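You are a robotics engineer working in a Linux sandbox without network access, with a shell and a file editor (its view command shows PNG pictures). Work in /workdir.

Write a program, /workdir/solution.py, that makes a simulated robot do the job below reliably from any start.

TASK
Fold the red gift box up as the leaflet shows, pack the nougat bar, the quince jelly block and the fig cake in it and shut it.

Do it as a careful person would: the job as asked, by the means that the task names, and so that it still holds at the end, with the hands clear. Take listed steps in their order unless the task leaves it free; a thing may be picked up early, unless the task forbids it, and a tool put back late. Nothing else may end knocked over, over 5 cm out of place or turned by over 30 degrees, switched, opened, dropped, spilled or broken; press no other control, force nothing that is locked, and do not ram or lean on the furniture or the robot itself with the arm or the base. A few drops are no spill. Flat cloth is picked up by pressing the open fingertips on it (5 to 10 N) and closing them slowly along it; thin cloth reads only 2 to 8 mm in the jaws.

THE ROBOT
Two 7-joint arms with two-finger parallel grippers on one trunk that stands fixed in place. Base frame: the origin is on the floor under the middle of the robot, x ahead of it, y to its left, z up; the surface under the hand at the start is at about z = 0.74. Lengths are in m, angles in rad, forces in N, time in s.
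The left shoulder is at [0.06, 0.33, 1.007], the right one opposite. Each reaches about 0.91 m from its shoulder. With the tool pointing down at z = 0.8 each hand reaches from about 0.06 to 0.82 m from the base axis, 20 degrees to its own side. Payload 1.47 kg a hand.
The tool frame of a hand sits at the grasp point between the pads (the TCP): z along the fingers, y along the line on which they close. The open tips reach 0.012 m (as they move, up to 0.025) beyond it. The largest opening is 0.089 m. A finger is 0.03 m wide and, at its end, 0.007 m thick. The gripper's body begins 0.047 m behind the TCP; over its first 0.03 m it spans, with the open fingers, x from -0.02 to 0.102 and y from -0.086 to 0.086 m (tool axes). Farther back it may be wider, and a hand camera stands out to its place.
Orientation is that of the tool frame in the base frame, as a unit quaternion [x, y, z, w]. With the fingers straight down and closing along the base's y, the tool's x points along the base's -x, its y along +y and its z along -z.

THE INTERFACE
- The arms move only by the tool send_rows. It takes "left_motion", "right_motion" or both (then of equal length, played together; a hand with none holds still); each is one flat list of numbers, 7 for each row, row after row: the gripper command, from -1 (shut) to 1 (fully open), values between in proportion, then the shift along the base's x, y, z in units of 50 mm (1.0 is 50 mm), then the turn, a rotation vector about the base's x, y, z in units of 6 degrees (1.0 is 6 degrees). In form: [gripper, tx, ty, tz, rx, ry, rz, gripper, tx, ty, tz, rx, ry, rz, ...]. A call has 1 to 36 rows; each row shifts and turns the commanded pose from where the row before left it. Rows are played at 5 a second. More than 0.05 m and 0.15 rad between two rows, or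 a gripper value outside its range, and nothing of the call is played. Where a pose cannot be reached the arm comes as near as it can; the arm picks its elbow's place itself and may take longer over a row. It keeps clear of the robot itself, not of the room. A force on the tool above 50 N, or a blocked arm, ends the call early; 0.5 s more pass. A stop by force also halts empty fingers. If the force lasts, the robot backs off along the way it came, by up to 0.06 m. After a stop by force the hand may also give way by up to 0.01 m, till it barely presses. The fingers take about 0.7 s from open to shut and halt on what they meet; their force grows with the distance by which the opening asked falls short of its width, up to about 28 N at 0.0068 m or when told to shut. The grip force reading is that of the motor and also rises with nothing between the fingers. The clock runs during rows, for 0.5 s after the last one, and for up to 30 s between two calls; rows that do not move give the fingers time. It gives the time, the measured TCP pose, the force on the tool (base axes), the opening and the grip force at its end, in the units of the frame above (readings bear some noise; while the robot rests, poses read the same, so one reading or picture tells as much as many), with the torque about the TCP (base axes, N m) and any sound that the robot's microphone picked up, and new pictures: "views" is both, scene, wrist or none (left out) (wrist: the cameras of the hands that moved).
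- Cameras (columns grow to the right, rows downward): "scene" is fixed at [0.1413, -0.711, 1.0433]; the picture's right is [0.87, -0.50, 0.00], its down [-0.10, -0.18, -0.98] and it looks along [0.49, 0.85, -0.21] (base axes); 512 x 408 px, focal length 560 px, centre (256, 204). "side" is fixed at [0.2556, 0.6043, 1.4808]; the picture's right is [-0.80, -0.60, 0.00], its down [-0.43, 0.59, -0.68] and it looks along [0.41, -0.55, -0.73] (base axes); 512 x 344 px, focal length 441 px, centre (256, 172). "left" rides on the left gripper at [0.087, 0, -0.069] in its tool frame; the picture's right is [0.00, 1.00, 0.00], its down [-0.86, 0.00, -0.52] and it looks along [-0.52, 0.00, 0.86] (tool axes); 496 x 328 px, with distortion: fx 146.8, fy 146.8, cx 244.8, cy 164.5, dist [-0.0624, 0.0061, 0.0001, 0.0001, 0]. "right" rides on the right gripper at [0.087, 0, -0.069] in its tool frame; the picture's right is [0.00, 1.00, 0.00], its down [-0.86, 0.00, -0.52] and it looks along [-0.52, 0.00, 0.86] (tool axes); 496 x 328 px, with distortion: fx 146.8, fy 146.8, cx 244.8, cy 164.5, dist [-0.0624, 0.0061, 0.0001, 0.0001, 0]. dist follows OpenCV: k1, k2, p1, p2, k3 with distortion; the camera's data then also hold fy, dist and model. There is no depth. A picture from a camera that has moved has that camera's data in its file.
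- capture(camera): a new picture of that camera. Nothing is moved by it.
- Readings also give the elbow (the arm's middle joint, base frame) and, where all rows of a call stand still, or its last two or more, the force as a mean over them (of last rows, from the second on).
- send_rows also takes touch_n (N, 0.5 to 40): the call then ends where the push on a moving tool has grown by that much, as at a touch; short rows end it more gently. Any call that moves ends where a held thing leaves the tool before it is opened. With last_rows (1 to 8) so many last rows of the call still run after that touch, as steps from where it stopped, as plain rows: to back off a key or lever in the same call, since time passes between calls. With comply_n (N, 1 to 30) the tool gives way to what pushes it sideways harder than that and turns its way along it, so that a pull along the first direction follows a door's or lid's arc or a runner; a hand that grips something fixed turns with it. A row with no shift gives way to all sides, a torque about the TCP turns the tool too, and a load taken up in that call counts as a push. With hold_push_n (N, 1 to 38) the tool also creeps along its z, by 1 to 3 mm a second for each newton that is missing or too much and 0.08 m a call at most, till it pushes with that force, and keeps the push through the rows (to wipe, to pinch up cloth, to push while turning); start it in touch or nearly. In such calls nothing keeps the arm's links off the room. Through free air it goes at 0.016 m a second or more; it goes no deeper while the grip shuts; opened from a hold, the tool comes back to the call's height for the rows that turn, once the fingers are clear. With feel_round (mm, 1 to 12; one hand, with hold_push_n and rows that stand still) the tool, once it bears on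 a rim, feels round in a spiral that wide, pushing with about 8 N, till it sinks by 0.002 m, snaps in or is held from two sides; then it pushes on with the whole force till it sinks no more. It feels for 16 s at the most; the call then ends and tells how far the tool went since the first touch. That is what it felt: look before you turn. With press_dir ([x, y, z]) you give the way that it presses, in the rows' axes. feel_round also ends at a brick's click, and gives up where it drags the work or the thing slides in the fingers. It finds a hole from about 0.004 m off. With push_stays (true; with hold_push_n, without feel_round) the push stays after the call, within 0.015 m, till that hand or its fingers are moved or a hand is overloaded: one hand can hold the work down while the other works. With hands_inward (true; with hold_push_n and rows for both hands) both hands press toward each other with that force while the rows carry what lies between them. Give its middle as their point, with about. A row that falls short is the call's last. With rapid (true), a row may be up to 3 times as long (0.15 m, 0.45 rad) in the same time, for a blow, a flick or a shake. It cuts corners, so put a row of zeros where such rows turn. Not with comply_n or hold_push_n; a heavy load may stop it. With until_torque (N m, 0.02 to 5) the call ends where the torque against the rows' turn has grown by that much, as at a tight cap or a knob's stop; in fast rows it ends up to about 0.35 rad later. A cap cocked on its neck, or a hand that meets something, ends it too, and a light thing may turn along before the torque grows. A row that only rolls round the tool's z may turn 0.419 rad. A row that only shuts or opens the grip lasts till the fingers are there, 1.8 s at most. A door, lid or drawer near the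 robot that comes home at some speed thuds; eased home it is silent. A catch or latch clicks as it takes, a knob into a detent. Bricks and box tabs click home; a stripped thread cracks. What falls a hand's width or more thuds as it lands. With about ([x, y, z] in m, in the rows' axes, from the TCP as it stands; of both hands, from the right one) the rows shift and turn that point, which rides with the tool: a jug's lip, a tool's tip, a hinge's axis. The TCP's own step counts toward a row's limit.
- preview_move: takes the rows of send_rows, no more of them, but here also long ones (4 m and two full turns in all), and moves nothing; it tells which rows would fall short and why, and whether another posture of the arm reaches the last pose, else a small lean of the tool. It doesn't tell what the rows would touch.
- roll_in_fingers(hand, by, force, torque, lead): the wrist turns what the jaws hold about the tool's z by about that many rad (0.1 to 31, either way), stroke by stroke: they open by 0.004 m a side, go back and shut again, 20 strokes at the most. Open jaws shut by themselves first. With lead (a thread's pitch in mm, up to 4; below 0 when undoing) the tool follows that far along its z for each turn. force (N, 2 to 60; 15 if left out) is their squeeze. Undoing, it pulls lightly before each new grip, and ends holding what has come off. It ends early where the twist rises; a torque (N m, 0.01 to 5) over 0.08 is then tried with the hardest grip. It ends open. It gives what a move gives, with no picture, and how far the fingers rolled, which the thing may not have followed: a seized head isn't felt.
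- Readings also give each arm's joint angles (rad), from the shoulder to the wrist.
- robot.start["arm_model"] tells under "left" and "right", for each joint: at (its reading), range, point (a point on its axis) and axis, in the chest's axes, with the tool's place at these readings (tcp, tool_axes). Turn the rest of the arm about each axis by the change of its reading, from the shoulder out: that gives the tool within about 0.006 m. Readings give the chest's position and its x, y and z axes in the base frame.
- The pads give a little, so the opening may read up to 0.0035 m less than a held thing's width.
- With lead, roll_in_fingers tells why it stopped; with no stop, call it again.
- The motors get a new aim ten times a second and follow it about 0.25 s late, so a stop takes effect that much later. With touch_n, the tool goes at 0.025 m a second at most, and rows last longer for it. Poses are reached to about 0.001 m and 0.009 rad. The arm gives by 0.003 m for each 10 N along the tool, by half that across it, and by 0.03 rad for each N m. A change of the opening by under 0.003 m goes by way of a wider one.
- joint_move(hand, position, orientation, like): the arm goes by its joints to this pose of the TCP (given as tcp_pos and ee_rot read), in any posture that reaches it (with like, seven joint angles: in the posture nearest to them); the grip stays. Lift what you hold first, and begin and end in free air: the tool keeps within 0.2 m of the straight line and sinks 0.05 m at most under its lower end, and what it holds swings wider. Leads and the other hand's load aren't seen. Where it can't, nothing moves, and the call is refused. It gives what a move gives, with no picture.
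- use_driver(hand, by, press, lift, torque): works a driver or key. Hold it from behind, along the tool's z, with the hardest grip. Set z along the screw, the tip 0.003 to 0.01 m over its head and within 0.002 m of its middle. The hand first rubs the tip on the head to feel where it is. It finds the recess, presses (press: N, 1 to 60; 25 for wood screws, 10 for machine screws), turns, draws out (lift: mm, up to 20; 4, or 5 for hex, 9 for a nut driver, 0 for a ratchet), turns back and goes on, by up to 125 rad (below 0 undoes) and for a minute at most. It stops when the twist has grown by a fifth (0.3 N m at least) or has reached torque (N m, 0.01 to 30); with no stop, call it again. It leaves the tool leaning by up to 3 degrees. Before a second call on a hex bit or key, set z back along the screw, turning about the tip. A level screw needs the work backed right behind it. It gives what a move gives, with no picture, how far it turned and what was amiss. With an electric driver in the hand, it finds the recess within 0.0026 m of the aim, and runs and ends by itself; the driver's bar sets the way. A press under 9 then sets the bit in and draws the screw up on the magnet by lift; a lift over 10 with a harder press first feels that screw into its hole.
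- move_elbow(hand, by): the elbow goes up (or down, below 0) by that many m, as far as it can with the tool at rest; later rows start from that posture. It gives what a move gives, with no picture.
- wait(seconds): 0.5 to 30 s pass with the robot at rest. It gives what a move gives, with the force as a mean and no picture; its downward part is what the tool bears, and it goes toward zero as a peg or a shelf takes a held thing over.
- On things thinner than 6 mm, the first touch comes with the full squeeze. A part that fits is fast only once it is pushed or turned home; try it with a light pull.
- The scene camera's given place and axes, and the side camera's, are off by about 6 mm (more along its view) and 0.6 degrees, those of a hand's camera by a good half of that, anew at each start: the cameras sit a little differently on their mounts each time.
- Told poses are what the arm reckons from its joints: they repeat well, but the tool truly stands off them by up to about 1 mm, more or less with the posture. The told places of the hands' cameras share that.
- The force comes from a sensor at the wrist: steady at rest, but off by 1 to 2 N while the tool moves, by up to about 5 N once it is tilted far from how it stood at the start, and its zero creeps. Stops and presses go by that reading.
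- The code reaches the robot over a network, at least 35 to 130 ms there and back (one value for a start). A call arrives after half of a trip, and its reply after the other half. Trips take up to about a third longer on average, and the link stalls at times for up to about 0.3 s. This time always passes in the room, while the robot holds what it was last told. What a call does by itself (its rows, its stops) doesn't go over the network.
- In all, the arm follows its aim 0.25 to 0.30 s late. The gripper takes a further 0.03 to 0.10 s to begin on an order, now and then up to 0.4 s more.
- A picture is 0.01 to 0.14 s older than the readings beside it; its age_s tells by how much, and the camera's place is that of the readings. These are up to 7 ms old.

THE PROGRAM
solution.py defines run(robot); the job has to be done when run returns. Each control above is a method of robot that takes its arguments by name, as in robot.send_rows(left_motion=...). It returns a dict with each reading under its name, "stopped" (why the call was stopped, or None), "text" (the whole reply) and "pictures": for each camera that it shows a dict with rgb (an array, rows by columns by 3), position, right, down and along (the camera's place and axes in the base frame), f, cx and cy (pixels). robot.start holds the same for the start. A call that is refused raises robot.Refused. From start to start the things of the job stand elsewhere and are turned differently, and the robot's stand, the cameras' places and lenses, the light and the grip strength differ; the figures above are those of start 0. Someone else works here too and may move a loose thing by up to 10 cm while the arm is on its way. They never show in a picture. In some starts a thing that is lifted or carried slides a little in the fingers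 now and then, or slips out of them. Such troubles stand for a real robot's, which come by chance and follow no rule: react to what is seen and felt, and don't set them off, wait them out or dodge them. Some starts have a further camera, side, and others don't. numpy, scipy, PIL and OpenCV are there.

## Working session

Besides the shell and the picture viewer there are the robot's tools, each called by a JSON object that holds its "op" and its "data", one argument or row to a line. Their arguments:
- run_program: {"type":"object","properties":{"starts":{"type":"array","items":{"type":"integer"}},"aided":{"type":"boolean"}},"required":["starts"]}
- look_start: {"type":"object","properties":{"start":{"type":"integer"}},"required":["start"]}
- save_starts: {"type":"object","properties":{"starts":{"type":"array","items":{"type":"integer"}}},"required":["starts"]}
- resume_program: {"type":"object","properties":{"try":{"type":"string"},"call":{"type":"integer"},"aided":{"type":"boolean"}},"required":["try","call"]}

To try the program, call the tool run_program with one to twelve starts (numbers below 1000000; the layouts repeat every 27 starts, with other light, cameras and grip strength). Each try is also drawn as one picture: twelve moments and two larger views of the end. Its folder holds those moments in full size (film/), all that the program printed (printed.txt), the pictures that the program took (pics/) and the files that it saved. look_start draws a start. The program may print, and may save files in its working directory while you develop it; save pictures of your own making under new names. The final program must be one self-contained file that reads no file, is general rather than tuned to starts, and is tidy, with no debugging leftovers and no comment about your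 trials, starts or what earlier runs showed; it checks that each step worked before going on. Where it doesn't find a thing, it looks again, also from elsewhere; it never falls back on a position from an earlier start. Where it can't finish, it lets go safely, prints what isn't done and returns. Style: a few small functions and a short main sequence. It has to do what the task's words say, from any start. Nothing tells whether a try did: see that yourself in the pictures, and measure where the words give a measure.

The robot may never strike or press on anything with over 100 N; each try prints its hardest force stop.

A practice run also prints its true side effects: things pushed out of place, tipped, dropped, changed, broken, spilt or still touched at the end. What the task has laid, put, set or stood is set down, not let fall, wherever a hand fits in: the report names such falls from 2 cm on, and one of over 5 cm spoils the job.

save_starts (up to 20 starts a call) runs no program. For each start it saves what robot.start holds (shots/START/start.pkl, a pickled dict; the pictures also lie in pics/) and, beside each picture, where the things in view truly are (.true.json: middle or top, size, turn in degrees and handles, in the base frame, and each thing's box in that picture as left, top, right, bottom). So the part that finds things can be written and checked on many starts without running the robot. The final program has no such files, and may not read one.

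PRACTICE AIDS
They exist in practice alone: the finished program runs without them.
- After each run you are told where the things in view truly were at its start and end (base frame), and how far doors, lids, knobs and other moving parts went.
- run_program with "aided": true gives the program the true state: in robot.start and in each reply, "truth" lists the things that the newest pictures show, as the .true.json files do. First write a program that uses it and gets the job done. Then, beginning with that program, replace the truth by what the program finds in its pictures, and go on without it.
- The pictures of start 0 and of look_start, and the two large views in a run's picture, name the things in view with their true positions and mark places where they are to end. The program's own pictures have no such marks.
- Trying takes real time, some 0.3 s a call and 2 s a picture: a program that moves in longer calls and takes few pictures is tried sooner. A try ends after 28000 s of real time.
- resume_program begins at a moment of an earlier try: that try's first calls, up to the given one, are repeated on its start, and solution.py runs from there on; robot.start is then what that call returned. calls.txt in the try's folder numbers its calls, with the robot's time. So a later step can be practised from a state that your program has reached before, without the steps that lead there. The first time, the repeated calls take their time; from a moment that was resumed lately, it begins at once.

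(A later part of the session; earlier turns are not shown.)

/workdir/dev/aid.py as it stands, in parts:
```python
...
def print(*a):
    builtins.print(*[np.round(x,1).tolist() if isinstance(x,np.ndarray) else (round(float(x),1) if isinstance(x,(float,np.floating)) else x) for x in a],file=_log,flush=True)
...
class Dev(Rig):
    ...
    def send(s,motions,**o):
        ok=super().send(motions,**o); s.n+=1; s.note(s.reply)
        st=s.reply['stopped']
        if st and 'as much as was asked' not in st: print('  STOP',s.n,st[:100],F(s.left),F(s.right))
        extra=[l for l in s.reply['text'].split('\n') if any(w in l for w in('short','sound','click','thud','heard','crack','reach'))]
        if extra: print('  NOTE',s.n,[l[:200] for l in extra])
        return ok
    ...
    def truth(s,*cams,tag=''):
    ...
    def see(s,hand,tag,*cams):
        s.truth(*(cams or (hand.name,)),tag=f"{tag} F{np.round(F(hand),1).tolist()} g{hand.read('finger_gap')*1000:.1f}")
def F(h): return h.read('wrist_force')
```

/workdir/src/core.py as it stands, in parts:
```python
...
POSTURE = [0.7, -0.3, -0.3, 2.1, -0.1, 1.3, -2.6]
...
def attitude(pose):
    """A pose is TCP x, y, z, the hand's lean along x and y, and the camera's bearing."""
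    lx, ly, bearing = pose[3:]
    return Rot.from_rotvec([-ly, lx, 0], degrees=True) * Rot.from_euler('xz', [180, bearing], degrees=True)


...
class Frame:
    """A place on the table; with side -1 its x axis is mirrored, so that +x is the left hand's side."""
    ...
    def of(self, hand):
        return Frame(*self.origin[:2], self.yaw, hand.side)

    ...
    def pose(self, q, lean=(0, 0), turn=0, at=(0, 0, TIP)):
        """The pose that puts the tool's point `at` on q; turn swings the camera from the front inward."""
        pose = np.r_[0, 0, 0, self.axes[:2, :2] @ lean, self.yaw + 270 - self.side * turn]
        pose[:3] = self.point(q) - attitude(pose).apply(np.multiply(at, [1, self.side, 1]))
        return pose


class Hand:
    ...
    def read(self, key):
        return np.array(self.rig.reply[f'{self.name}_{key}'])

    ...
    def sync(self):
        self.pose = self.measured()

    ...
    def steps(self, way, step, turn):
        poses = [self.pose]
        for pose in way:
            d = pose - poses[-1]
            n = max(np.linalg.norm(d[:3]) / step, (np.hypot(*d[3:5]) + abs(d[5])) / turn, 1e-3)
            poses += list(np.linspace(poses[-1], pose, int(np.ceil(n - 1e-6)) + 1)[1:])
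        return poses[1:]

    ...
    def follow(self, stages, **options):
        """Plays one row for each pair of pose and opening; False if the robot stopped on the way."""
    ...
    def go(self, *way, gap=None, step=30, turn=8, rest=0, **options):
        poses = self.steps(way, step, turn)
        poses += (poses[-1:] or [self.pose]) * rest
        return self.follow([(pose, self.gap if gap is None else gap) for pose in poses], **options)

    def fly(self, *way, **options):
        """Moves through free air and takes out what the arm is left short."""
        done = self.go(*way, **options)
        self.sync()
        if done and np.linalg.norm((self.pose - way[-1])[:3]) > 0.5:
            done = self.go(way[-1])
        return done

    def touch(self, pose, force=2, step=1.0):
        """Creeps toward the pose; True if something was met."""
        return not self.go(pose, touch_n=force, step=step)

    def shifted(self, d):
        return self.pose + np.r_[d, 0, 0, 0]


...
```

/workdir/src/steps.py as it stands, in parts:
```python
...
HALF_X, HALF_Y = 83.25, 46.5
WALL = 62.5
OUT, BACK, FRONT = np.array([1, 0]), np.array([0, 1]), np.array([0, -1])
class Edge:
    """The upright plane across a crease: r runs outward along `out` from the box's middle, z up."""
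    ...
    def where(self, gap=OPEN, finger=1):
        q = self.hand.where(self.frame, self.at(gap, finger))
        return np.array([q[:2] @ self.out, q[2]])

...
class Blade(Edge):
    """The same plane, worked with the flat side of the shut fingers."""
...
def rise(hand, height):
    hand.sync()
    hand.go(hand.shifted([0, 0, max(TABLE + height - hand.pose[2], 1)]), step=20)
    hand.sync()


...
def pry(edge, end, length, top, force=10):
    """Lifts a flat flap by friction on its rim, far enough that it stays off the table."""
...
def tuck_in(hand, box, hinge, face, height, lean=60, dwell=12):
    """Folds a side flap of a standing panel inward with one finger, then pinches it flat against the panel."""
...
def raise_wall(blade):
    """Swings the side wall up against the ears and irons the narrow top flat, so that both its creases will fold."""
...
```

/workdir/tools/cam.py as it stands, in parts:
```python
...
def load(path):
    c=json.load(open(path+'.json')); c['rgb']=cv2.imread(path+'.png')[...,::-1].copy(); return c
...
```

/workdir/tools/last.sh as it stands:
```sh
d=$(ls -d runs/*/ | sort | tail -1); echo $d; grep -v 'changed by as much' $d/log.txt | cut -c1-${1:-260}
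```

{"op": "resume_program", "data": {
  "try": "034_start9",
  "call": 83,
  "aided": true
}}

```text
start 9: the program ran to its end; ended at 326 s after 87 calls; force stops 0; side effects: gift box is still touched; picture: runs/035_start9/film.png
truly, at the start (base frame, m): red gift box middle [0.486, 0.082, 0.741], turned -84.0 degrees; nougat bar middle [0.393, -0.123, 0.748], turned 56.0 degrees; red gift box inside top [0.49, 0.082, 0.743], turned -84.0 degrees; quince jelly block middle [0.729, -0.168, 0.748], turned -45.0 degrees; fig cake middle [0.667, 0.328, 0.748], turned -143.0 degrees; cross head middle [0.525, 0.445, 0.753], turned 135.0 degrees; red gift box left inner wall middle [0.466, 0.265, 0.741], turned to -0.0 degrees (shut 90.0, open 0.0); red gift box left wall top middle [0.469, 0.231, 0.741], turned to -0.0 degrees (shut 90.0, open 0.0); red gift box left back ear middle [0.551, 0.19, 0.741], turned to 0.0 degrees (shut 90.0, open 0.0); red gift box left outer wall middle [0.473, 0.196, 0.741], turned to -0.0 degrees (shut 90.0, open 0.0); red gift box left lid wing middle [0.628, 0.193, 0.741], turned to 0.0 degrees (shut 90.0, open 0.0); cross head middle [0.605, 0.51, 0.753], turned 110.0 degrees; bell cover middle [0.695, 0.44, 0.752], turned 90.0 degrees; finial nut middle [0.5, 0.53, 0.756], turned 90.0 degrees; red gift box right front ear middle [0.421, -0.026, 0.741], turned to -0.0 degrees (shut 90.0, open 0.0); red gift box left front ear middle [0.399, 0.173, 0.741], turned to -0.0 degrees (shut 90.0, open 0.0)
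truly, at the end (base frame, m): red gift box middle [0.493, 0.086, 0.741], turned -89.0 degrees; nougat bar middle [0.393, -0.123, 0.748], turned 56.0 degrees; red gift box inside top [0.497, 0.086, 0.743], turned -89.0 degrees; quince jelly block middle [0.729, -0.168, 0.748], turned -45.0 degrees; fig cake middle [0.667, 0.328, 0.748], turned -143.0 degrees; red gift box front wall middle [0.44, 0.085, 0.772], turned to 78.1 degrees (shut 90.0, open 0.0); red gift box back wall middle [0.542, 0.087, 0.773], turned to 84.5 degrees (shut 90.0, open 0.0); red gift box right front ear middle [0.442, -0.015, 0.771], turned to 0.8 degrees (shut 90.0, open 0.0); red gift box left lid wing middle [0.543, 0.182, 0.848], turned to -0.0 degrees (shut 90.0, open 0.0); red gift box right outer wall middle [0.495, -0.029, 0.742], turned to 0.3 degrees (shut 90.0, open 0.0); red gift box left inner wall middle [0.491, 0.212, 0.82], turned to 24.3 degrees (shut 90.0, open 0.0); red gift box right back ear middle [0.546, -0.013, 0.771], turned to -6.7 degrees (shut 90.0, open 0.0); red gift box lid middle [0.544, 0.087, 0.849], turned to 7.0 degrees (shut 90.0, open 0.0); red gift box tuck flap middle [0.535, 0.087, 0.921], turned to 15.5 degrees (shut 90.0, open 0.0); red gift box left front ear middle [0.459, 0.163, 0.775], turned to 96.7 degrees (shut 90.0, open 0.0); red gift box right lid wing middle [0.546, -0.008, 0.848], turned to 0.0 degrees (shut 90.0, open 0.0)
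truly, parts that move: red gift box left inner wall turns from 90 (shut) to 0 (open) degrees: -0 at the start, -0 to 50.3 on the way, 24.3 at the end; red gift box left wall top turns from 90 (shut) to 0 (open) degrees: -0 at the start, -0 to 75.2 on the way, 54 at the end; red gift box left back ear turns from 90 (shut) to 0 (open) degrees: 0 at the start, -18.1 to 158.2 on the way, 94.6 at the end; red gift box left outer wall turns from 90 (shut) to 0 (open) degrees: -0 at the start, -0.1 to 92.2 on the way, 27.2 at the end; red gift box left lid wing turns from 90 (shut) to 0 (open) degrees: 0 at the start, 0 to 0 on the way, -0 at the end; red gift box right front ear turns from 90 (shut) to 0 (open) degrees: -0 at the start, -14.9 to 1 on the way, 0.8 at the end; red gift box left front ear turns from 90 (shut) to 0 (open) degrees: -0 at the start, -14.9 to 161.5 on the way, 96.7 at the end; red gift box front wall turns from 90 (shut) to 0 (open) degrees: 20.8 at the start, 20.8 to 142.1 on the way, 78.1 at the end
```

```bash
cd /workdir; sh tools/last.sh; tail -1 runs/035*/calls.txt
```

```text
runs/035_start9/
   [2]  back=86 front=81 lid=9 rbe=-7 rfe=1 rtop=2 tuck=17 box=(487, 82, 741, -84, 0)
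True [-1.7, -0.5, 27.7]
   [14]  back=77 front=80 lbe=-7 lfe=1 lid=7 rtop=1 box=(489, 88, 741, -87, 0)
   [19] pinch F[-0.3, 0.8, 0.0] g12.3 back=87 lbe=158
   [24]  back=86 lbe=95
   [29] pinch F[-2.6, 2.7, -0.4] g12.0 lfe=161 box=(493, 86, 741, -89, 0)
   [34]  front=78 lfe=97
True
   [46]  lin=22 ltop=1
   [49] raised F[0.2, 0.1, 0.5] g0.0 lin=44 lout=77 ltop=10
   [51] released F[0.0, -0.4, -0.4] g0.0 lbe=94 lin=24 lout=35 ltop=1
   [53] up F[-0.3, 0.6, -0.4] g0.0 lout=85 ltop=2
   [55] (78, 77) F[0.7, 1.5, 1.0] g0.0 lin=25 lout=91 ltop=4
   [57] (72, 73) F[-0.2, 3.0, 5.8] g0.0 back=84 lbe=114 lfe=99 lin=41 lout=92 ltop=15
   [59] (67, 69) F[0.1, 2.2, 4.8] g0.0 lbe=116 lfe=100 lin=42 ltop=40
   [61] (66, 61) F[-3.8, 1.9, 13.6] g0.0 lin=26 ltop=75
   [64]  lbe=95 lfe=97 lin=24
  NOTE 65 ['left hand out of reach, approached as far as the arm can: row 35 (row 35: joint 7 at its end (1 is at the shoulder); short by 0.001 m and 0.122 rad)']
  NOTE 66 ['left hand out of reach, approached as far as the arm can: row 1 (row 1: joint 3, 7 at its end (1 is at the shoulder); short by 0.002 m and 0.122 rad)']
  NOTE 67 ['left hand out of reach, approached as far as the arm can: row 1 (row 1: joint 3, 7 at its end (1 is at the shoulder); short by 0.015 m and 0.105 rad)']
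   [70] down F[-0.1, 0.0, 0.4] g20.1 lin=34 lout=38 ltop=54 tuck=16
   [72] pinched F[-0.9, -0.6, 0.6] g6.3 lout=36 ltop=53
   [75] slot F[-0.7, -0.1, 1.2] g17.7 lin=35 lout=21 ltop=54
   [78] out F[0.1, -0.2, 0.2] g24.3 lin=24 lout=27
   [81] pressed F[0.1, -0.3, 0.0] g0.0 
   [85]  
170 326.2 s capture
```

```bash
cd /workdir; python - <<'E'
import pickle,numpy as np
s=pickle.load(open('shots/9/start.pkl','rb'))
print([k for k in s])
for h in('left','right'):
    m=s['arm_model'][h]; print(h,type(m), list(m) if isinstance(m,dict) else len(m))
    for k,v in (m.items() if isinstance(m,dict) else enumerate(m)): print(' ',k,v)
E
ls runs/035*/ ; sed -n 146,152p runs/035*/calls.txt; cat runs/035*/printed.txt | head
```

```text
['stopped', 'text', 't', 'left_tcp_pos', 'left_ee_rot', 'left_wrist_force', 'left_ft_torque', 'left_finger_gap', 'left_grasp_force', 'left_joint angles', 'left_elbow', 'right_tcp_pos', 'right_ee_rot', 'right_wrist_force', 'right_ft_torque', 'right_finger_gap', 'right_grasp_force', 'right_joint angles', 'right_elbow', 'chest position', 'chest axes', 'pictures', 'arm_model']
left <class 'dict'> ['at', 'range', 'point', 'axis', 'slides', 'tcp', 'tool_axes']
  at [1.78425, -0.68661, -1.40883, 1.82369, -0.68015, 1.4748, -2.64173]
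  range [[-3.05433, 3.05433], [-2.02458, 2.05949], [-3.05433, 3.05433], [-0.05236, 3.15905], [-3.05433, 3.05433], [-1.65806, 3.10669], [-3.05433, 3.05433]]
  point [[0.06, 0.33, 0.0], [0.06, 0.33, 0.0], [0.0993, 0.5115, 0.2266], [0.1486, 0.4942, 0.232], [0.4764, 0.3714, 0.2596], [0.4764, 0.3714, 0.2596], [0.5433, 0.3351, 0.1627]]
  axis [[0.0, 0.0, -1.0], [0.9773, -0.2118, 0.0], [-0.1343, -0.6195, -0.7734], [0.3193, 0.7118, -0.6256], [-0.8747, 0.4754, 0.0946], [0.4776, 0.8786, 0.0006], [-0.0015, 0.0001, 1.0]]
  slides [False, False, False, False, False, False, False]
  tcp [0.5436, 0.3351, 0.0129]
  tool_axes [[-1.0, -0.002, -0.0015], [-0.002, 1.0, -0.0001], [0.0015, -0.0001, -1.0]]
right <class 'dict'> ['at', 'range', 'point', 'axis', 'slides', 'tcp', 'tool_axes']
  at [0.83113, -0.33947, -0.19164, 2.06211, -0.06423, 1.41302, -2.48186]
  range [[-3.05433, 3.05433], [-2.02458, 2.05949], [-3.05433, 3.05433], [-0.05236, 3.15905], [-3.05433, 3.05433], [-1.65806, 3.10669], [-3.05433, 3.05433]]
  point [[0.06, -0.33, 0.0], [0.06, -0.33, 0.0], [-0.0057, -0.4021, 0.2763], [0.0344, -0.3729, 0.2934], [0.3142, -0.1619, 0.3162], [0.3142, -0.1619, 0.3162], [0.3743, -0.1153, 0.2192]]
  axis [[0.0, 0.0, 1.0], [-0.7387, 0.674, 0.0], [-0.2244, -0.2459, 0.943], [-0.6041, 0.7944, 0.0634], [0.7801, 0.6057, -0.1567], [-0.6133, 0.7898, 0.0], [0.0004, 0.0003, -1.0]]
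  slides [False, False, False, False, False, False, False]
  tcp [0.3743, -0.1152, 0.0694]
  tool_axes [[-1.0, -0.0005, -0.0004], [-0.0005, 1.0, 0.0003], [0.0004, 0.0003, -1.0]]
calls.txt
film
film.png
log.txt
pics
printed.txt
solution.py
146 289.0 s capture
147 292.6 s send_rows
148 292.6 s capture
149 292.6 s capture
150 300.2 s send_rows
151 301.0 s send_rows
152 301.8 s send_rows
```

```bash
cd /workdir; cat > dev/arm.py <<'E'
import pickle,sys,numpy as np
sys.path.insert(0,'/workdir/src')
from core import *
from scipy.optimize import least_squares
S=pickle.load(open('/workdir/shots/9/start.pkl','rb')); CH=np.array(S['chest position'])
def fk(h,q):
    m=S['arm_model'][h]; R=np.eye(3); t=np.zeros(3); pts=[]
    for a0,a,p,ax in zip(m['at'],q,m['point'],m['axis']):
        p=np.array(p); pts.append(R@p+t+CH); r=Rot.from_rotvec(np.array(ax)*(a-a0)).as_matrix()
        t=R@(p-r@p)+t; R=R@r
    return (R@m['tcp']+t+CH)*1000,R@np.array(m['tool_axes']).T,np.array(pts)*1000
def ik(h,pose,j3,q0=None):
    Rw=attitude(pose).as_matrix()
    def f(v):
        q=np.r_[v[:2],j3,v[2:]]; p,R,_=fk(h,q); return np.r_[(p-pose[:3])/100,Rot.from_matrix(Rw.T@R).as_rotvec()]
    q0=np.array(POSTURE if q0 is None else q0,float)
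    s=least_squares(f,np.delete(q0,2)); return np.r_[s.x[:2],j3,s.x[2:]],np.abs(s.fun).max()
def family(h,pose,js=np.arange(-1.5,1.6,.5),q0=None):
    q0=np.array(POSTURE if q0 is None else q0,float)
    for j3 in js:
        best=None
        for g in (q0,q0+[-j3,0,0,0,0,0,0],np.r_[0.4-j3*1.2,0.6,0,2.2,-j3*.5,.8,q0[6]]):
            q,e=ik(h,pose,j3,g)
            if best is None or e<best[1]-1e-6: best=q,e
        q,e=best; print(np.round(q,2).tolist(),'err %.3f'%e,'elbow',np.round(fk(h,q)[2][3]).tolist())
E
python - <<'E'
import sys; sys.path.insert(0,'/workdir/dev')
from arm import *
class H: side=-1
f=Frame(490,85,-90).of(H)
for name,p in dict(start=f.pose([170,-12,150],(30,0),0),mid=f.pose([68,-12,50],(30,0),0),end=f.pose([80,-12,14],(0,0),0)).items():
    print(name,np.round(p)); family('left',p)
E
```

```text
start [478. 267. 911.  -0.  30. 180.]
[1.48, -0.42, -1.5, 2.3, 0.15, 0.92, -3.25] err 0.041 elbow [102.0, 450.0, 1276.0]
[0.93, -0.09, -1.0, 2.32, 0.55, 0.98, -3.55] err 0.000 elbow [97.0, 355.0, 1302.0]
[0.42, -0.05, -0.5, 2.32, 0.6, 1.01, -3.58] err 0.000 elbow [98.0, 341.0, 1302.0]
[-0.09, -0.05, 0.0, 2.31, 0.62, 1.02, -3.6] err 0.000 elbow [99.0, 333.0, 1302.0]
[-0.6, -0.05, 0.5, 2.31, 0.65, 1.04, -3.62] err 0.000 elbow [100.0, 326.0, 1302.0]
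[-1.11, -0.08, 1.0, 2.31, 0.69, 1.06, -3.65] err 0.000 elbow [101.0, 314.0, 1302.0]
[-1.68, -0.3, 1.5, 2.25, 0.87, 1.25, -3.79] err 0.032 elbow [121.0, 254.0, 1288.0]
mid [478. 165. 811.  -0.  30. 180.]
[1.5, 0.99, -1.5, 2.31, 1.55, 1.51, -3.94] err 0.000 elbow [130.0, 87.0, 1165.0]
[1.17, 0.34, -1.0, 2.34, 1.15, 0.9, -3.82] err 0.000 elbow [150.0, 233.0, 1274.0]
[0.7, 0.21, -0.5, 2.36, 0.99, 0.76, -3.73] err 0.000 elbow [158.0, 281.0, 1284.0]
[0.21, 0.18, 0.0, 2.37, 0.89, 0.68, -3.67] err 0.000 elbow [163.0, 308.0, 1286.0]
[-0.28, 0.2, 0.5, 2.38, 0.77, 0.61, -3.59] err 0.000 elbow [168.0, 335.0, 1285.0]
[-0.78, 0.32, 1.0, 2.41, 0.52, 0.52, -3.41] err 0.000 elbow [176.0, 383.0, 1277.0]
[-1.28, 1.46, 1.5, 2.33, -1.23, 1.01, -2.21] err 0.000 elbow [193.0, 595.0, 1035.0]
end [478. 165. 778.   0.   0. 180.]
[1.7, 1.28, -1.5, 2.21, 1.37, 1.34, -3.62] err 0.000 elbow [76.0, 44.0, 1088.0]
[1.39, 0.5, -1.0, 2.28, 0.69, 0.69, -3.25] err 0.000 elbow [134.0, 175.0, 1251.0]
[0.89, 0.3, -0.5, 2.32, 0.27, 0.57, -2.96] err 0.000 elbow [163.0, 243.0, 1273.0]
[0.38, 0.27, 0.0, 2.32, 0.0, 0.55, -2.77] err 0.000 elbow [179.0, 283.0, 1276.0]
[-0.14, 0.3, 0.5, 2.32, -0.27, 0.57, -2.57] err 0.000 elbow [194.0, 323.0, 1273.0]
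[-0.64, 0.5, 1.0, 2.28, -0.69, 0.69, -2.28] err 0.000 elbow [220.0, 393.0, 1251.0]
[-1.44, 4.66, 1.5, 2.2, -4.71, 1.66, -3.64] err 0.000 elbow [75.0, 33.0, 995.0]
```

```bash
cd /workdir
python - <<'E'
s=open('src/steps.py').read()
a=s.index("ROLL = "); 
new='''def clamp(hand, box, wide=56):
    """Takes the front wall between the pads near this hand's end and bears down on it; this also squares the box."""
    frame = box.of(hand)

    def pose(y, z):
        return frame.pose([52, y, z], (15, 0), 270)

    hand.fly(pose(-54, 130), pose(-54, 38), gap=wide)
    hand.follow([(pose(-HALF_Y - gap / 8, 38), gap) for gap in np.linspace(wide, 0, 9)])
    hand.go(rest=2)
    hand.touch(pose(-HALF_Y, 30), 8)
    return 1 < hand.read('finger_gap') * 1000 < 5


ROLL = [(150, 80, 60), (62, 76, 60), (38, 66, 60)]
CLINCH = [(39, 58, 56), (40, 52, 53), (42, 46, 49), (44.5, 41, 45), (47, 37, 41.5), (50, 34, 38),
          (53, 31, 34.5), (56, 28.5, 31), (59, 26.5, 27.5), (62, 25, 24), (65, 24, 20.5)]


def roll_wall(edge):
    """Rolls the inner half of the side wall over the ears and slides its tab over the floor to the slot."""
    hand = edge.hand

    def inner(r, z, gap):
        return edge.pose(r, z, 0, gap, -1)

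    hand.fly(inner(170, 150, 60), inner(*ROLL[0]), gap=60)
    hand.go(*[inner(*k) for k in ROLL[1:]], step=5)
    yield 'level'
    hand.follow([(inner(*k), k[2]) for k in CLINCH])
    yield 'down'
    hand.follow([(inner(*k), k[2]) for k in [(68, 24, 17.5), (71, 24, 14.5), (73, 24, 11.5), (74, 24, 8)]])
    yield 'pinched'
    hand.go(inner(73, 22, 17), gap=17, rest=1)
    hand.go(inner(75, 14, 17), inner(86, 14, 17), step=1)
    yield 'slot'
    hand.go(inner(70, 17, 24), gap=24, step=3)
    hand.go(inner(70, 90, 24), step=15)
    yield 'out'
    hand.go(inner(79, 80, 0), gap=0, rest=2)
    hand.go(inner(79, 70, 0), inner(79, 58, 0), step=2)
    yield 'pressed'
    rise(hand, 150)
'''
open('src/steps.py','w').write(s[:a]+new)
s=open('dev/aid.py').read()
s=s.replace("g{hand.read('finger_gap')*1000:.1f}\")","g{hand.read('finger_gap')*1000:.1f}\"+(f\" j{np.round(hand.read('joint angles'),1).tolist()}\" if getattr(s,'joints',0) else ''))")
s=s.replace("        if extra: print","        if s.reply.get('heard'): print('  HEARD',s.n,s.reply['heard'])\n        if extra: print")
open('dev/aid.py','w').write(s)
E
cat > solution.py <<'E'
import sys; sys.path.insert(0,'/workdir/dev')
from aid import *
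from steps import *
def side(r,w,box):
    for face in(1,-1):
        for _ in tuck_in(w,box,(80,face*46.5),face,40): r.see(w,'pinch')
        box=r.truth(w.name,'scene')
    rise(w,150)
    b=Blade(w,box,OUT,-22)
    print(pry(b,215,66,52)); r.truth(w.name)
    for tag in raise_wall(b): r.see(w,tag)
    box=r.truth(w.name,'scene')
    for tag in roll_wall(Edge(w,box,OUT,-12)): r.see(w,tag)
    return r.truth(w.name,'scene','side')
def run(robot):
    r=Dev(robot); w=r.left; h=w.other; r.joints=1
    w.pose[5]=450; w.sync(); h.pose[5]=186; h.sync()
    box=r.truth('scene','side')
    w.go(box.of(w).pose([170,40,260],(10,0),270)); w.go(box.of(w).pose([200,-30,200],(20,0),90))
    rise(h,150); h.go(box.of(h).pose([140,-60,200],(10,0),0),box.of(h).pose([140,-60,200],(10,0),270))
    print(clamp(h,box),F(h),h.read('finger_gap')*1000,h.where(box.of(h))); box=r.truth('scene','side'); print(h.where(box.of(h)))
    box=side(r,w,box)
E
```

```text
(no output)
```

{"op": "resume_program", "data": {
  "try": "034_start9",
  "call": 83,
  "aided": true
}}

```text
start 9: the program ran to its end; ended at 327 s after 88 calls; force stops 0; side effects: gift box front is still touched; picture: runs/036_start9/film.png
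truly, at the start (base frame, m): red gift box middle [0.486, 0.082, 0.741], turned -84.0 degrees; nougat bar middle [0.393, -0.123, 0.748], turned 56.0 degrees; red gift box inside top [0.49, 0.082, 0.743], turned -84.0 degrees; quince jelly block middle [0.729, -0.168, 0.748], turned -45.0 degrees; fig cake middle [0.667, 0.328, 0.748], turned -143.0 degrees; cross head middle [0.525, 0.445, 0.753], turned 135.0 degrees; red gift box left inner wall middle [0.466, 0.265, 0.741], turned to -0.0 degrees (shut 90.0, open 0.0); red gift box left wall top middle [0.469, 0.231, 0.741], turned to -0.0 degrees (shut 90.0, open 0.0); red gift box left back ear middle [0.551, 0.19, 0.741], turned to 0.0 degrees (shut 90.0, open 0.0); red gift box left outer wall middle [0.473, 0.196, 0.741], turned to -0.0 degrees (shut 90.0, open 0.0); red gift box left lid wing middle [0.628, 0.193, 0.741], turned to 0.0 degrees (shut 90.0, open 0.0); cross head middle [0.605, 0.51, 0.753], turned 110.0 degrees; bell cover middle [0.695, 0.44, 0.752], turned 90.0 degrees; finial nut middle [0.5, 0.53, 0.756], turned 90.0 degrees; red gift box right front ear middle [0.421, -0.026, 0.741], turned to -0.0 degrees (shut 90.0, open 0.0); red gift box left front ear middle [0.399, 0.173, 0.741], turned to -0.0 degrees (shut 90.0, open 0.0)
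truly, at the end (base frame, m): red gift box middle [0.487, 0.08, 0.742], turned -84.0 degrees; nougat bar middle [0.393, -0.123, 0.748], turned 56.0 degrees; red gift box inside top [0.491, 0.081, 0.743], turned -84.0 degrees; quince jelly block middle [0.729, -0.168, 0.748], turned -45.0 degrees; fig cake middle [0.667, 0.328, 0.748], turned -143.0 degrees; red gift box right front ear middle [0.452, -0.024, 0.771], turned to 0.8 degrees (shut 90.0, open 0.0); red gift box front wall middle [0.44, 0.075, 0.773], turned to 89.9 degrees (shut 90.0, open 0.0); red gift box left wall top middle [0.478, 0.16, 0.805], turned to 80.8 degrees (shut 90.0, open 0.0); red gift box left lid wing middle [0.536, 0.181, 0.848], turned to -0.0 degrees (shut 90.0, open 0.0); red gift box right outer wall middle [0.499, -0.034, 0.742], turned to 0.3 degrees (shut 90.0, open 0.0); red gift box left inner wall middle [0.478, 0.156, 0.775], turned to 98.4 degrees (shut 90.0, open 0.0); red gift box tuck flap middle [0.541, 0.086, 0.92], turned to 16.9 degrees (shut 90.0, open 0.0); red gift box left outer wall middle [0.478, 0.163, 0.773], turned to 89.6 degrees (shut 90.0, open 0.0); red gift box lid middle [0.546, 0.087, 0.848], turned to 7.9 degrees (shut 90.0, open 0.0); red gift box right back ear middle [0.552, -0.013, 0.77], turned to -6.7 degrees (shut 90.0, open 0.0); red gift box left back ear middle [0.51, 0.163, 0.775], turned to 89.5 degrees (shut 90.0, open 0.0)
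truly, parts that move: red gift box left inner wall turns from 90 (shut) to 0 (open) degrees: -0 at the start, -0 to 109.5 on the way, 98.4 at the end; red gift box left wall top turns from 90 (shut) to 0 (open) degrees: -0 at the start, -0 to 85.4 on the way, 80.8 at the end; red gift box left back ear turns from 90 (shut) to 0 (open) degrees: 0 at the start, -6.8 to 158.8 on the way, 89.5 at the end; red gift box left outer wall turns from 90 (shut) to 0 (open) degrees: -0 at the start, -0 to 90.8 on the way, 89.6 at the end; red gift box left lid wing turns from 90 (shut) to 0 (open) degrees: 0 at the start, 0 to 0 on the way, -0 at the end; red gift box right front ear turns from 90 (shut) to 0 (open) degrees: -0 at the start, -0 to 0.9 on the way, 0.8 at the end; red gift box left front ear turns from 90 (shut) to 0 (open) degrees: -0 at the start, -0 to 159.6 on the way, 89.4 at the end; red gift box right wall top turns from 90 (shut) to 0 (open) degrees: 1.5 at the start, 1 to 1.5 on the way, 1 at the end
```

```bash
cd /workdir; sh tools/last.sh; tail -1 runs/036*/calls.txt
```

```text
runs/036_start9/
   [2]  back=86 front=81 lid=9 rbe=-7 rfe=1 rtop=2 tuck=17 box=(487, 82, 741, -84, 0)
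True [0.2, -0.5, 0.0] 2.7 [51.6, -46.2, 38.1]
   [14]  back=84 front=90 lfe=1 rtop=1 box=(487, 81, 741, -84, 0)
[50.6, -46.1, 38.1]
   [19] pinch F[-0.2, 0.6, -0.3] g11.7 j[1.8, -1.7, -1.9, 2.2, -1.0, 0.6, -1.1] back=89 lbe=159 lid=8 box=(487, 80, 742, -84, 0)
   [24]  back=85 lbe=95
   [29] pinch F[0.6, 0.3, 0.9] g11.7 j[1.5, -1.7, -2.0, 2.5, -1.2, 0.6, -1.0] back=82 lfe=160 box=(486, 80, 742, -84, 0)
   [34]  lfe=96 box=(487, 80, 742, -84, 0)
True
   [46]  back=80 lin=22 ltop=1
   [49] raised F[-0.2, 0.3, 0.4] g0.0 j[1.1, 0.0, -0.7, 2.3, 0.0, 0.8, 2.1] lin=41 lout=79 ltop=9
   [51] released F[0.1, -0.2, 0.0] g0.0 j[1.1, 0.3, -1.2, 2.5, 1.2, 0.9, 0.7] lin=23 lout=36 ltop=1
   [53] up F[-0.2, 0.3, -0.4] g0.0 j[1.8, 0.4, -1.5, 2.4, 0.6, 0.8, 1.6] lout=86
   [55] (78, 77) F[0.0, 2.2, 0.2] g0.0 j[1.8, 0.4, -1.4, 2.3, 0.6, 0.8, 1.6] lin=27 lout=91 ltop=6 box=(487, 79, 741, -84, 0)
   [57] (72, 73) F[-2.4, 3.5, 5.5] g0.0 j[1.8, 0.4, -1.4, 2.3, 0.6, 0.8, 1.6] lfe=103 lin=40 ltop=22
   [59] (67, 69) F[-0.2, 1.9, 3.8] g0.0 j[1.8, 0.5, -1.4, 2.3, 0.6, 0.8, 1.6] lfe=104 ltop=46
   [61] (66, 61) F[-4.0, 0.8, 13.0] g0.0 j[1.7, 0.5, -1.4, 2.3, 0.6, 0.8, 1.6] lin=24 ltop=83 box=(487, 79, 742, -84, 0)
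   [64]  lfe=96 lin=23 ltop=41 box=(487, 80, 742, -84, 0)
   [69] level F[0.0, 0.1, 0.7] g60.3 j[2.7, -0.2, -2.2, 2.3, -0.3, 0.7, -2.4] lin=32 lout=90 ltop=63
   [71] down F[0.0, 0.6, 2.6] g21.3 j[2.7, -0.3, -2.3, 2.3, -0.4, 0.6, -2.3] lbe=91 lfe=93 lin=78 ltop=85
   [73] pinched F[0.5, 2.8, 2.6] g9.3 j[2.7, -0.3, -2.3, 2.3, -0.4, 0.6, -2.3] lbe=90 lfe=90 lin=110 ltop=70 box=(487, 79, 742, -84, 0)
   [76] slot F[-0.6, -7.4, 0.8] g18.3 j[2.6, -0.4, -2.3, 2.4, -0.5, 0.6, -2.3] lbe=89 lfe=89 lin=107 ltop=73 box=(485, 85, 742, -84, 0)
   [79] out F[-0.2, -0.6, -0.3] g24.3 j[2.5, -0.1, -2.1, 2.3, -0.2, 0.8, -2.5] lin=106 box=(487, 80, 742, -84, 0)
  HEARD 81 click
  NOTE 81 ['heard: click']
   [82] pressed F[-6.9, 2.3, 20.1] g0.0 j[2.6, -0.2, -2.1, 2.3, -0.3, 0.7, -2.4] lbe=91 lfe=90 lin=98 ltop=82 box=(487, 80, 741, -84, 0)
   [86]  lfe=89 ltop=81 box=(487, 80, 742, -84, 0)
171 326.9 s capture
```

```bash
cd /workdir
python - <<'E'
s=open('src/steps.py').read()
s=s.replace("    hand.touch(pose(-HALF_Y, 30), 8)\n","    hand.go(pose(-HALF_Y, 34), step=2)\n")
s=s.replace("ROLL = [","""def unclamp(hand):
    hand.go(hand.shifted([0, 0, 2]))
    hand.go(gap=30, rest=2)
    rise(hand, 170)


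ROLL = [""")
open('src/steps.py','w').write(s)
E
cat > solution.py <<'E'
import sys; sys.path.insert(0,'/workdir/dev')
from aid import *
from steps import *
def side(r,w,box):
    for face in(1,-1):
        for _ in tuck_in(w,box,(80,face*46.5),face,40): r.see(w,'pinch')
        box=r.truth(w.name,'scene')
    rise(w,150)
    b=Blade(w,box,OUT,-22)
    print(pry(b,215,66,52)); r.truth(w.name)
    for tag in raise_wall(b): r.see(w,tag)
    box=r.truth(w.name,'scene')
    for tag in roll_wall(Edge(w,box,OUT,-12)): r.see(w,tag)
    return r.truth(w.name,'scene','side')
def run(robot):
    r=Dev(robot); h=r.left; w=h.other; r.joints=1
    h.pose[5]=186; h.sync(); w.pose[5]=-84; w.sync()
    box=r.truth('scene','side')
    unclamp(w); box=r.truth('scene','side')
    w.go(box.of(w).pose([170,-60,200],(10,0),270)); w.go(box.of(w).pose([200,-30,200],(20,0),90))
    h.go(box.of(h).pose([140,-60,200],(10,0),0),box.of(h).pose([140,-60,200],(10,0),270))
    print(clamp(h,box),F(h),h.read('finger_gap')*1000,h.where(box.of(h))); box=r.truth('scene','side'); print(h.where(box.of(h)))
    box=side(r,w,box)
    unclamp(h); box=r.truth('scene','side','left','right')
E
```

```text
(no output)
```

{"op": "resume_program", "data": {
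  "try": "036_start9",
  "call": 171,
  "aided": true
}}

```text
start 9: the program ran to its end; ended at 499 s after 98 calls; force stops 0; side effects: none; picture: runs/037_start9/film.png
truly, at the start (base frame, m): red gift box middle [0.486, 0.082, 0.741], turned -84.0 degrees; nougat bar middle [0.393, -0.123, 0.748], turned 56.0 degrees; red gift box inside top [0.49, 0.082, 0.743], turned -84.0 degrees; quince jelly block middle [0.729, -0.168, 0.748], turned -45.0 degrees; fig cake middle [0.667, 0.328, 0.748], turned -143.0 degrees; cross head middle [0.525, 0.445, 0.753], turned 135.0 degrees; red gift box left inner wall middle [0.466, 0.265, 0.741], turned to -0.0 degrees (shut 90.0, open 0.0); red gift box left wall top middle [0.469, 0.231, 0.741], turned to -0.0 degrees (shut 90.0, open 0.0); red gift box left back ear middle [0.551, 0.19, 0.741], turned to 0.0 degrees (shut 90.0, open 0.0); red gift box left outer wall middle [0.473, 0.196, 0.741], turned to -0.0 degrees (shut 90.0, open 0.0); red gift box left lid wing middle [0.628, 0.193, 0.741], turned to 0.0 degrees (shut 90.0, open 0.0); cross head middle [0.605, 0.51, 0.753], turned 110.0 degrees; bell cover middle [0.695, 0.44, 0.752], turned 90.0 degrees; finial nut middle [0.5, 0.53, 0.756], turned 90.0 degrees; red gift box right front ear middle [0.421, -0.026, 0.741], turned to -0.0 degrees (shut 90.0, open 0.0); red gift box left front ear middle [0.399, 0.173, 0.741], turned to -0.0 degrees (shut 90.0, open 0.0)
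truly, at the end (base frame, m): red gift box middle [0.488, 0.081, 0.741], turned -84.0 degrees; nougat bar middle [0.393, -0.123, 0.748], turned 56.0 degrees; red gift box inside top [0.492, 0.082, 0.743], turned -84.0 degrees; quince jelly block middle [0.729, -0.168, 0.748], turned -45.0 degrees; fig cake middle [0.667, 0.328, 0.748], turned -143.0 degrees; red gift box right lid wing middle [0.547, -0.008, 0.848], turned to 0.2 degrees (shut 90.0, open 0.0); red gift box right inner wall middle [0.497, -0.013, 0.809], turned to 64.4 degrees (shut 90.0, open 0.0); red gift box right wall top middle [0.5, -0.041, 0.794], turned to 42.5 degrees (shut 90.0, open 0.0); red gift box tuck flap middle [0.526, 0.085, 0.92], turned to 16.1 degrees (shut 90.0, open 0.0); red gift box lid middle [0.538, 0.086, 0.849], turned to 8.9 degrees (shut 90.0, open 0.0); red gift box right front ear middle [0.47, -0.001, 0.772], turned to 89.4 degrees (shut 90.0, open 0.0); red gift box right back ear middle [0.525, 0.004, 0.773], turned to 87.6 degrees (shut 90.0, open 0.0); red gift box left wall top middle [0.479, 0.161, 0.805], turned to 80.7 degrees (shut 90.0, open 0.0); red gift box right outer wall middle [0.498, -0.022, 0.766], turned to 50.7 degrees (shut 90.0, open 0.0); red gift box left lid wing middle [0.528, 0.181, 0.848], turned to -0.0 degrees (shut 90.0, open 0.0); red gift box front wall middle [0.441, 0.076, 0.773], turned to 89.5 degrees (shut 90.0, open 0.0)
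truly, parts that move: red gift box left inner wall turns from 90 (shut) to 0 (open) degrees: -0 at the start, -0 to 109.5 on the way, 98.6 at the end; red gift box left wall top turns from 90 (shut) to 0 (open) degrees: -0 at the start, -0 to 85.4 on the way, 80.7 at the end; red gift box left back ear turns from 90 (shut) to 0 (open) degrees: 0 at the start, -6.8 to 158.8 on the way, 89.4 at the end; red gift box left outer wall turns from 90 (shut) to 0 (open) degrees: -0 at the start, -0 to 90.8 on the way, 89.6 at the end; red gift box left lid wing turns from 90 (shut) to 0 (open) degrees: 0 at the start, 0 to 0 on the way, -0 at the end; red gift box right front ear turns from 90 (shut) to 0 (open) degrees: -0 at the start, -0 to 160.1 on the way, 89.4 at the end; red gift box left front ear turns from 90 (shut) to 0 (open) degrees: -0 at the start, -0 to 159.6 on the way, 89.4 at the end; red gift box right wall top turns from 90 (shut) to 0 (open) degrees: 1.5 at the start, 0.8 to 86.5 on the way, 42.5 at the end
```

```bash
cd /workdir; sh tools/last.sh; tail -1 runs/037*/calls.txt
```

```text
runs/037_start9/
   [2]  front=90 lbe=90 lfe=89 lid=8 lin=98 lout=90 ltop=81 rbe=-7 rfe=1 tuck=17 box=(487, 80, 742, -84, 0)
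   [7]  back=80 box=(486, 80, 741, -84, 0)
True [-1.6, 0.9, 8.4] 2.7 [52.4, -45.2, 38.2]
   [18]  rtop=1 box=(487, 80, 742, -84, 0)
[52.5, -46.2, 38.2]
   [23] pinch F[1.1, -0.9, -0.6] g12.3 j[-0.8, 1.5, 1.2, 2.0, -0.5, 0.4, -1.3] back=89 lbe=89 rbe=158 box=(487, 81, 742, -84, 1)
   [28]  rbe=92 box=(488, 80, 742, -84, 0)
   [32] pinch F[1.4, 0.3, -0.4] g12.3 j[-0.9, 1.4, 1.1, 2.3, -0.6, 0.3, -1.3] rfe=160 box=(488, 81, 742, -84, 1)
   [37]  rfe=95 box=(488, 81, 742, -84, 0)
True
   [49]  rin=23
   [52] raised F[-0.1, -0.7, 0.3] g0.0 j[-0.2, 0.5, 1.0, 1.9, -0.5, 1.0, 2.5] front=89 rin=58 rout=68 rtop=14 box=(489, 79, 746, -84, 3)
   [54] released F[0.1, 0.1, -0.6] g0.0 j[-0.8, 0.7, 1.1, 2.3, -0.2, 0.4, 1.8] back=84 rin=29 rout=31 rtop=3
   [56] up F[-0.3, -1.1, 1.1] g0.0 j[-0.1, 0.5, 0.8, 2.0, -0.4, 0.9, 2.4] rout=86 box=(489, 80, 745, -84, 3)
   [58] (78, 77) F[0.1, -3.0, 2.4] g0.0 j[-0.1, 0.5, 0.8, 2.0, -0.5, 0.9, 2.4] rout=91 rtop=5 box=(489, 81, 745, -84, 2)
   [60] (72, 73) F[0.6, -6.9, 4.0] g0.0 j[-0.1, 0.5, 0.8, 2.0, -0.5, 0.9, 2.4] rbe=97 rtop=11 box=(488, 85, 742, -83, 1)
   [62] (67, 69) F[0.1, -10.5, 7.1] g0.0 j[-0.1, 0.5, 0.8, 2.0, -0.5, 0.9, 2.5] rbe=100 rtop=17 box=(488, 88, 741, -83, 0)
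   [64] (66, 61) F[-0.1, -4.9, 9.6] g0.0 j[-0.1, 0.5, 0.8, 2.0, -0.5, 0.9, 2.5] rbe=99 rin=28 rtop=86
   [67]  rtop=43 box=(488, 81, 742, -84, 1)
   [72] level F[1.2, -7.9, 4.9] g60.0 j[-0.4, 1.0, 1.4, 1.8, -1.1, 1.2, -1.9] lin=99 rbe=92 rin=37 rout=85 rtop=61 box=(490, 86, 743, -82, 1)
   [74] down F[-0.1, -3.0, 3.1] g20.4 j[-0.4, 1.1, 1.3, 1.9, -1.1, 1.2, -1.9] rbe=89 rfe=89 rin=95 rout=89 rtop=73 box=(489, 85, 742, -82, 0)
   [76] pinched F[-0.9, -5.0, 2.3] g9.9 j[-0.4, 1.1, 1.3, 1.9, -1.1, 1.2, -1.9] rbe=90 rfe=90 rin=110 rout=90 rtop=70 box=(489, 84, 742, -83, 0)
   [79] slot F[-1.0, 7.3, -0.2] g18.9 j[-0.4, 1.1, 1.3, 1.9, -1.2, 1.2, -1.9] rbe=89 rfe=89 rtop=71 box=(488, 76, 743, -84, 1)
   [82] out F[0.4, -0.2, -0.4] g23.7 j[-0.4, 1.0, 1.4, 1.8, -1.0, 1.3, -2.0] rin=109 rtop=70 box=(488, 81, 743, -84, 1)
   [85] pressed F[-1.9, -7.7, 14.7] g0.0 j[-0.4, 1.0, 1.4, 1.9, -1.1, 1.2, -1.9] rbe=90 rfe=90 box=(489, 84, 741, -83, 0)
   [89]  front=90 lid=9 rfe=89 rin=65 rtop=42 tuck=16 box=(488, 81, 743, -84, 1)
   [96]  rbe=88 rin=64 rout=51 box=(488, 81, 741, -84, 0)
269 498.6 s capture
```

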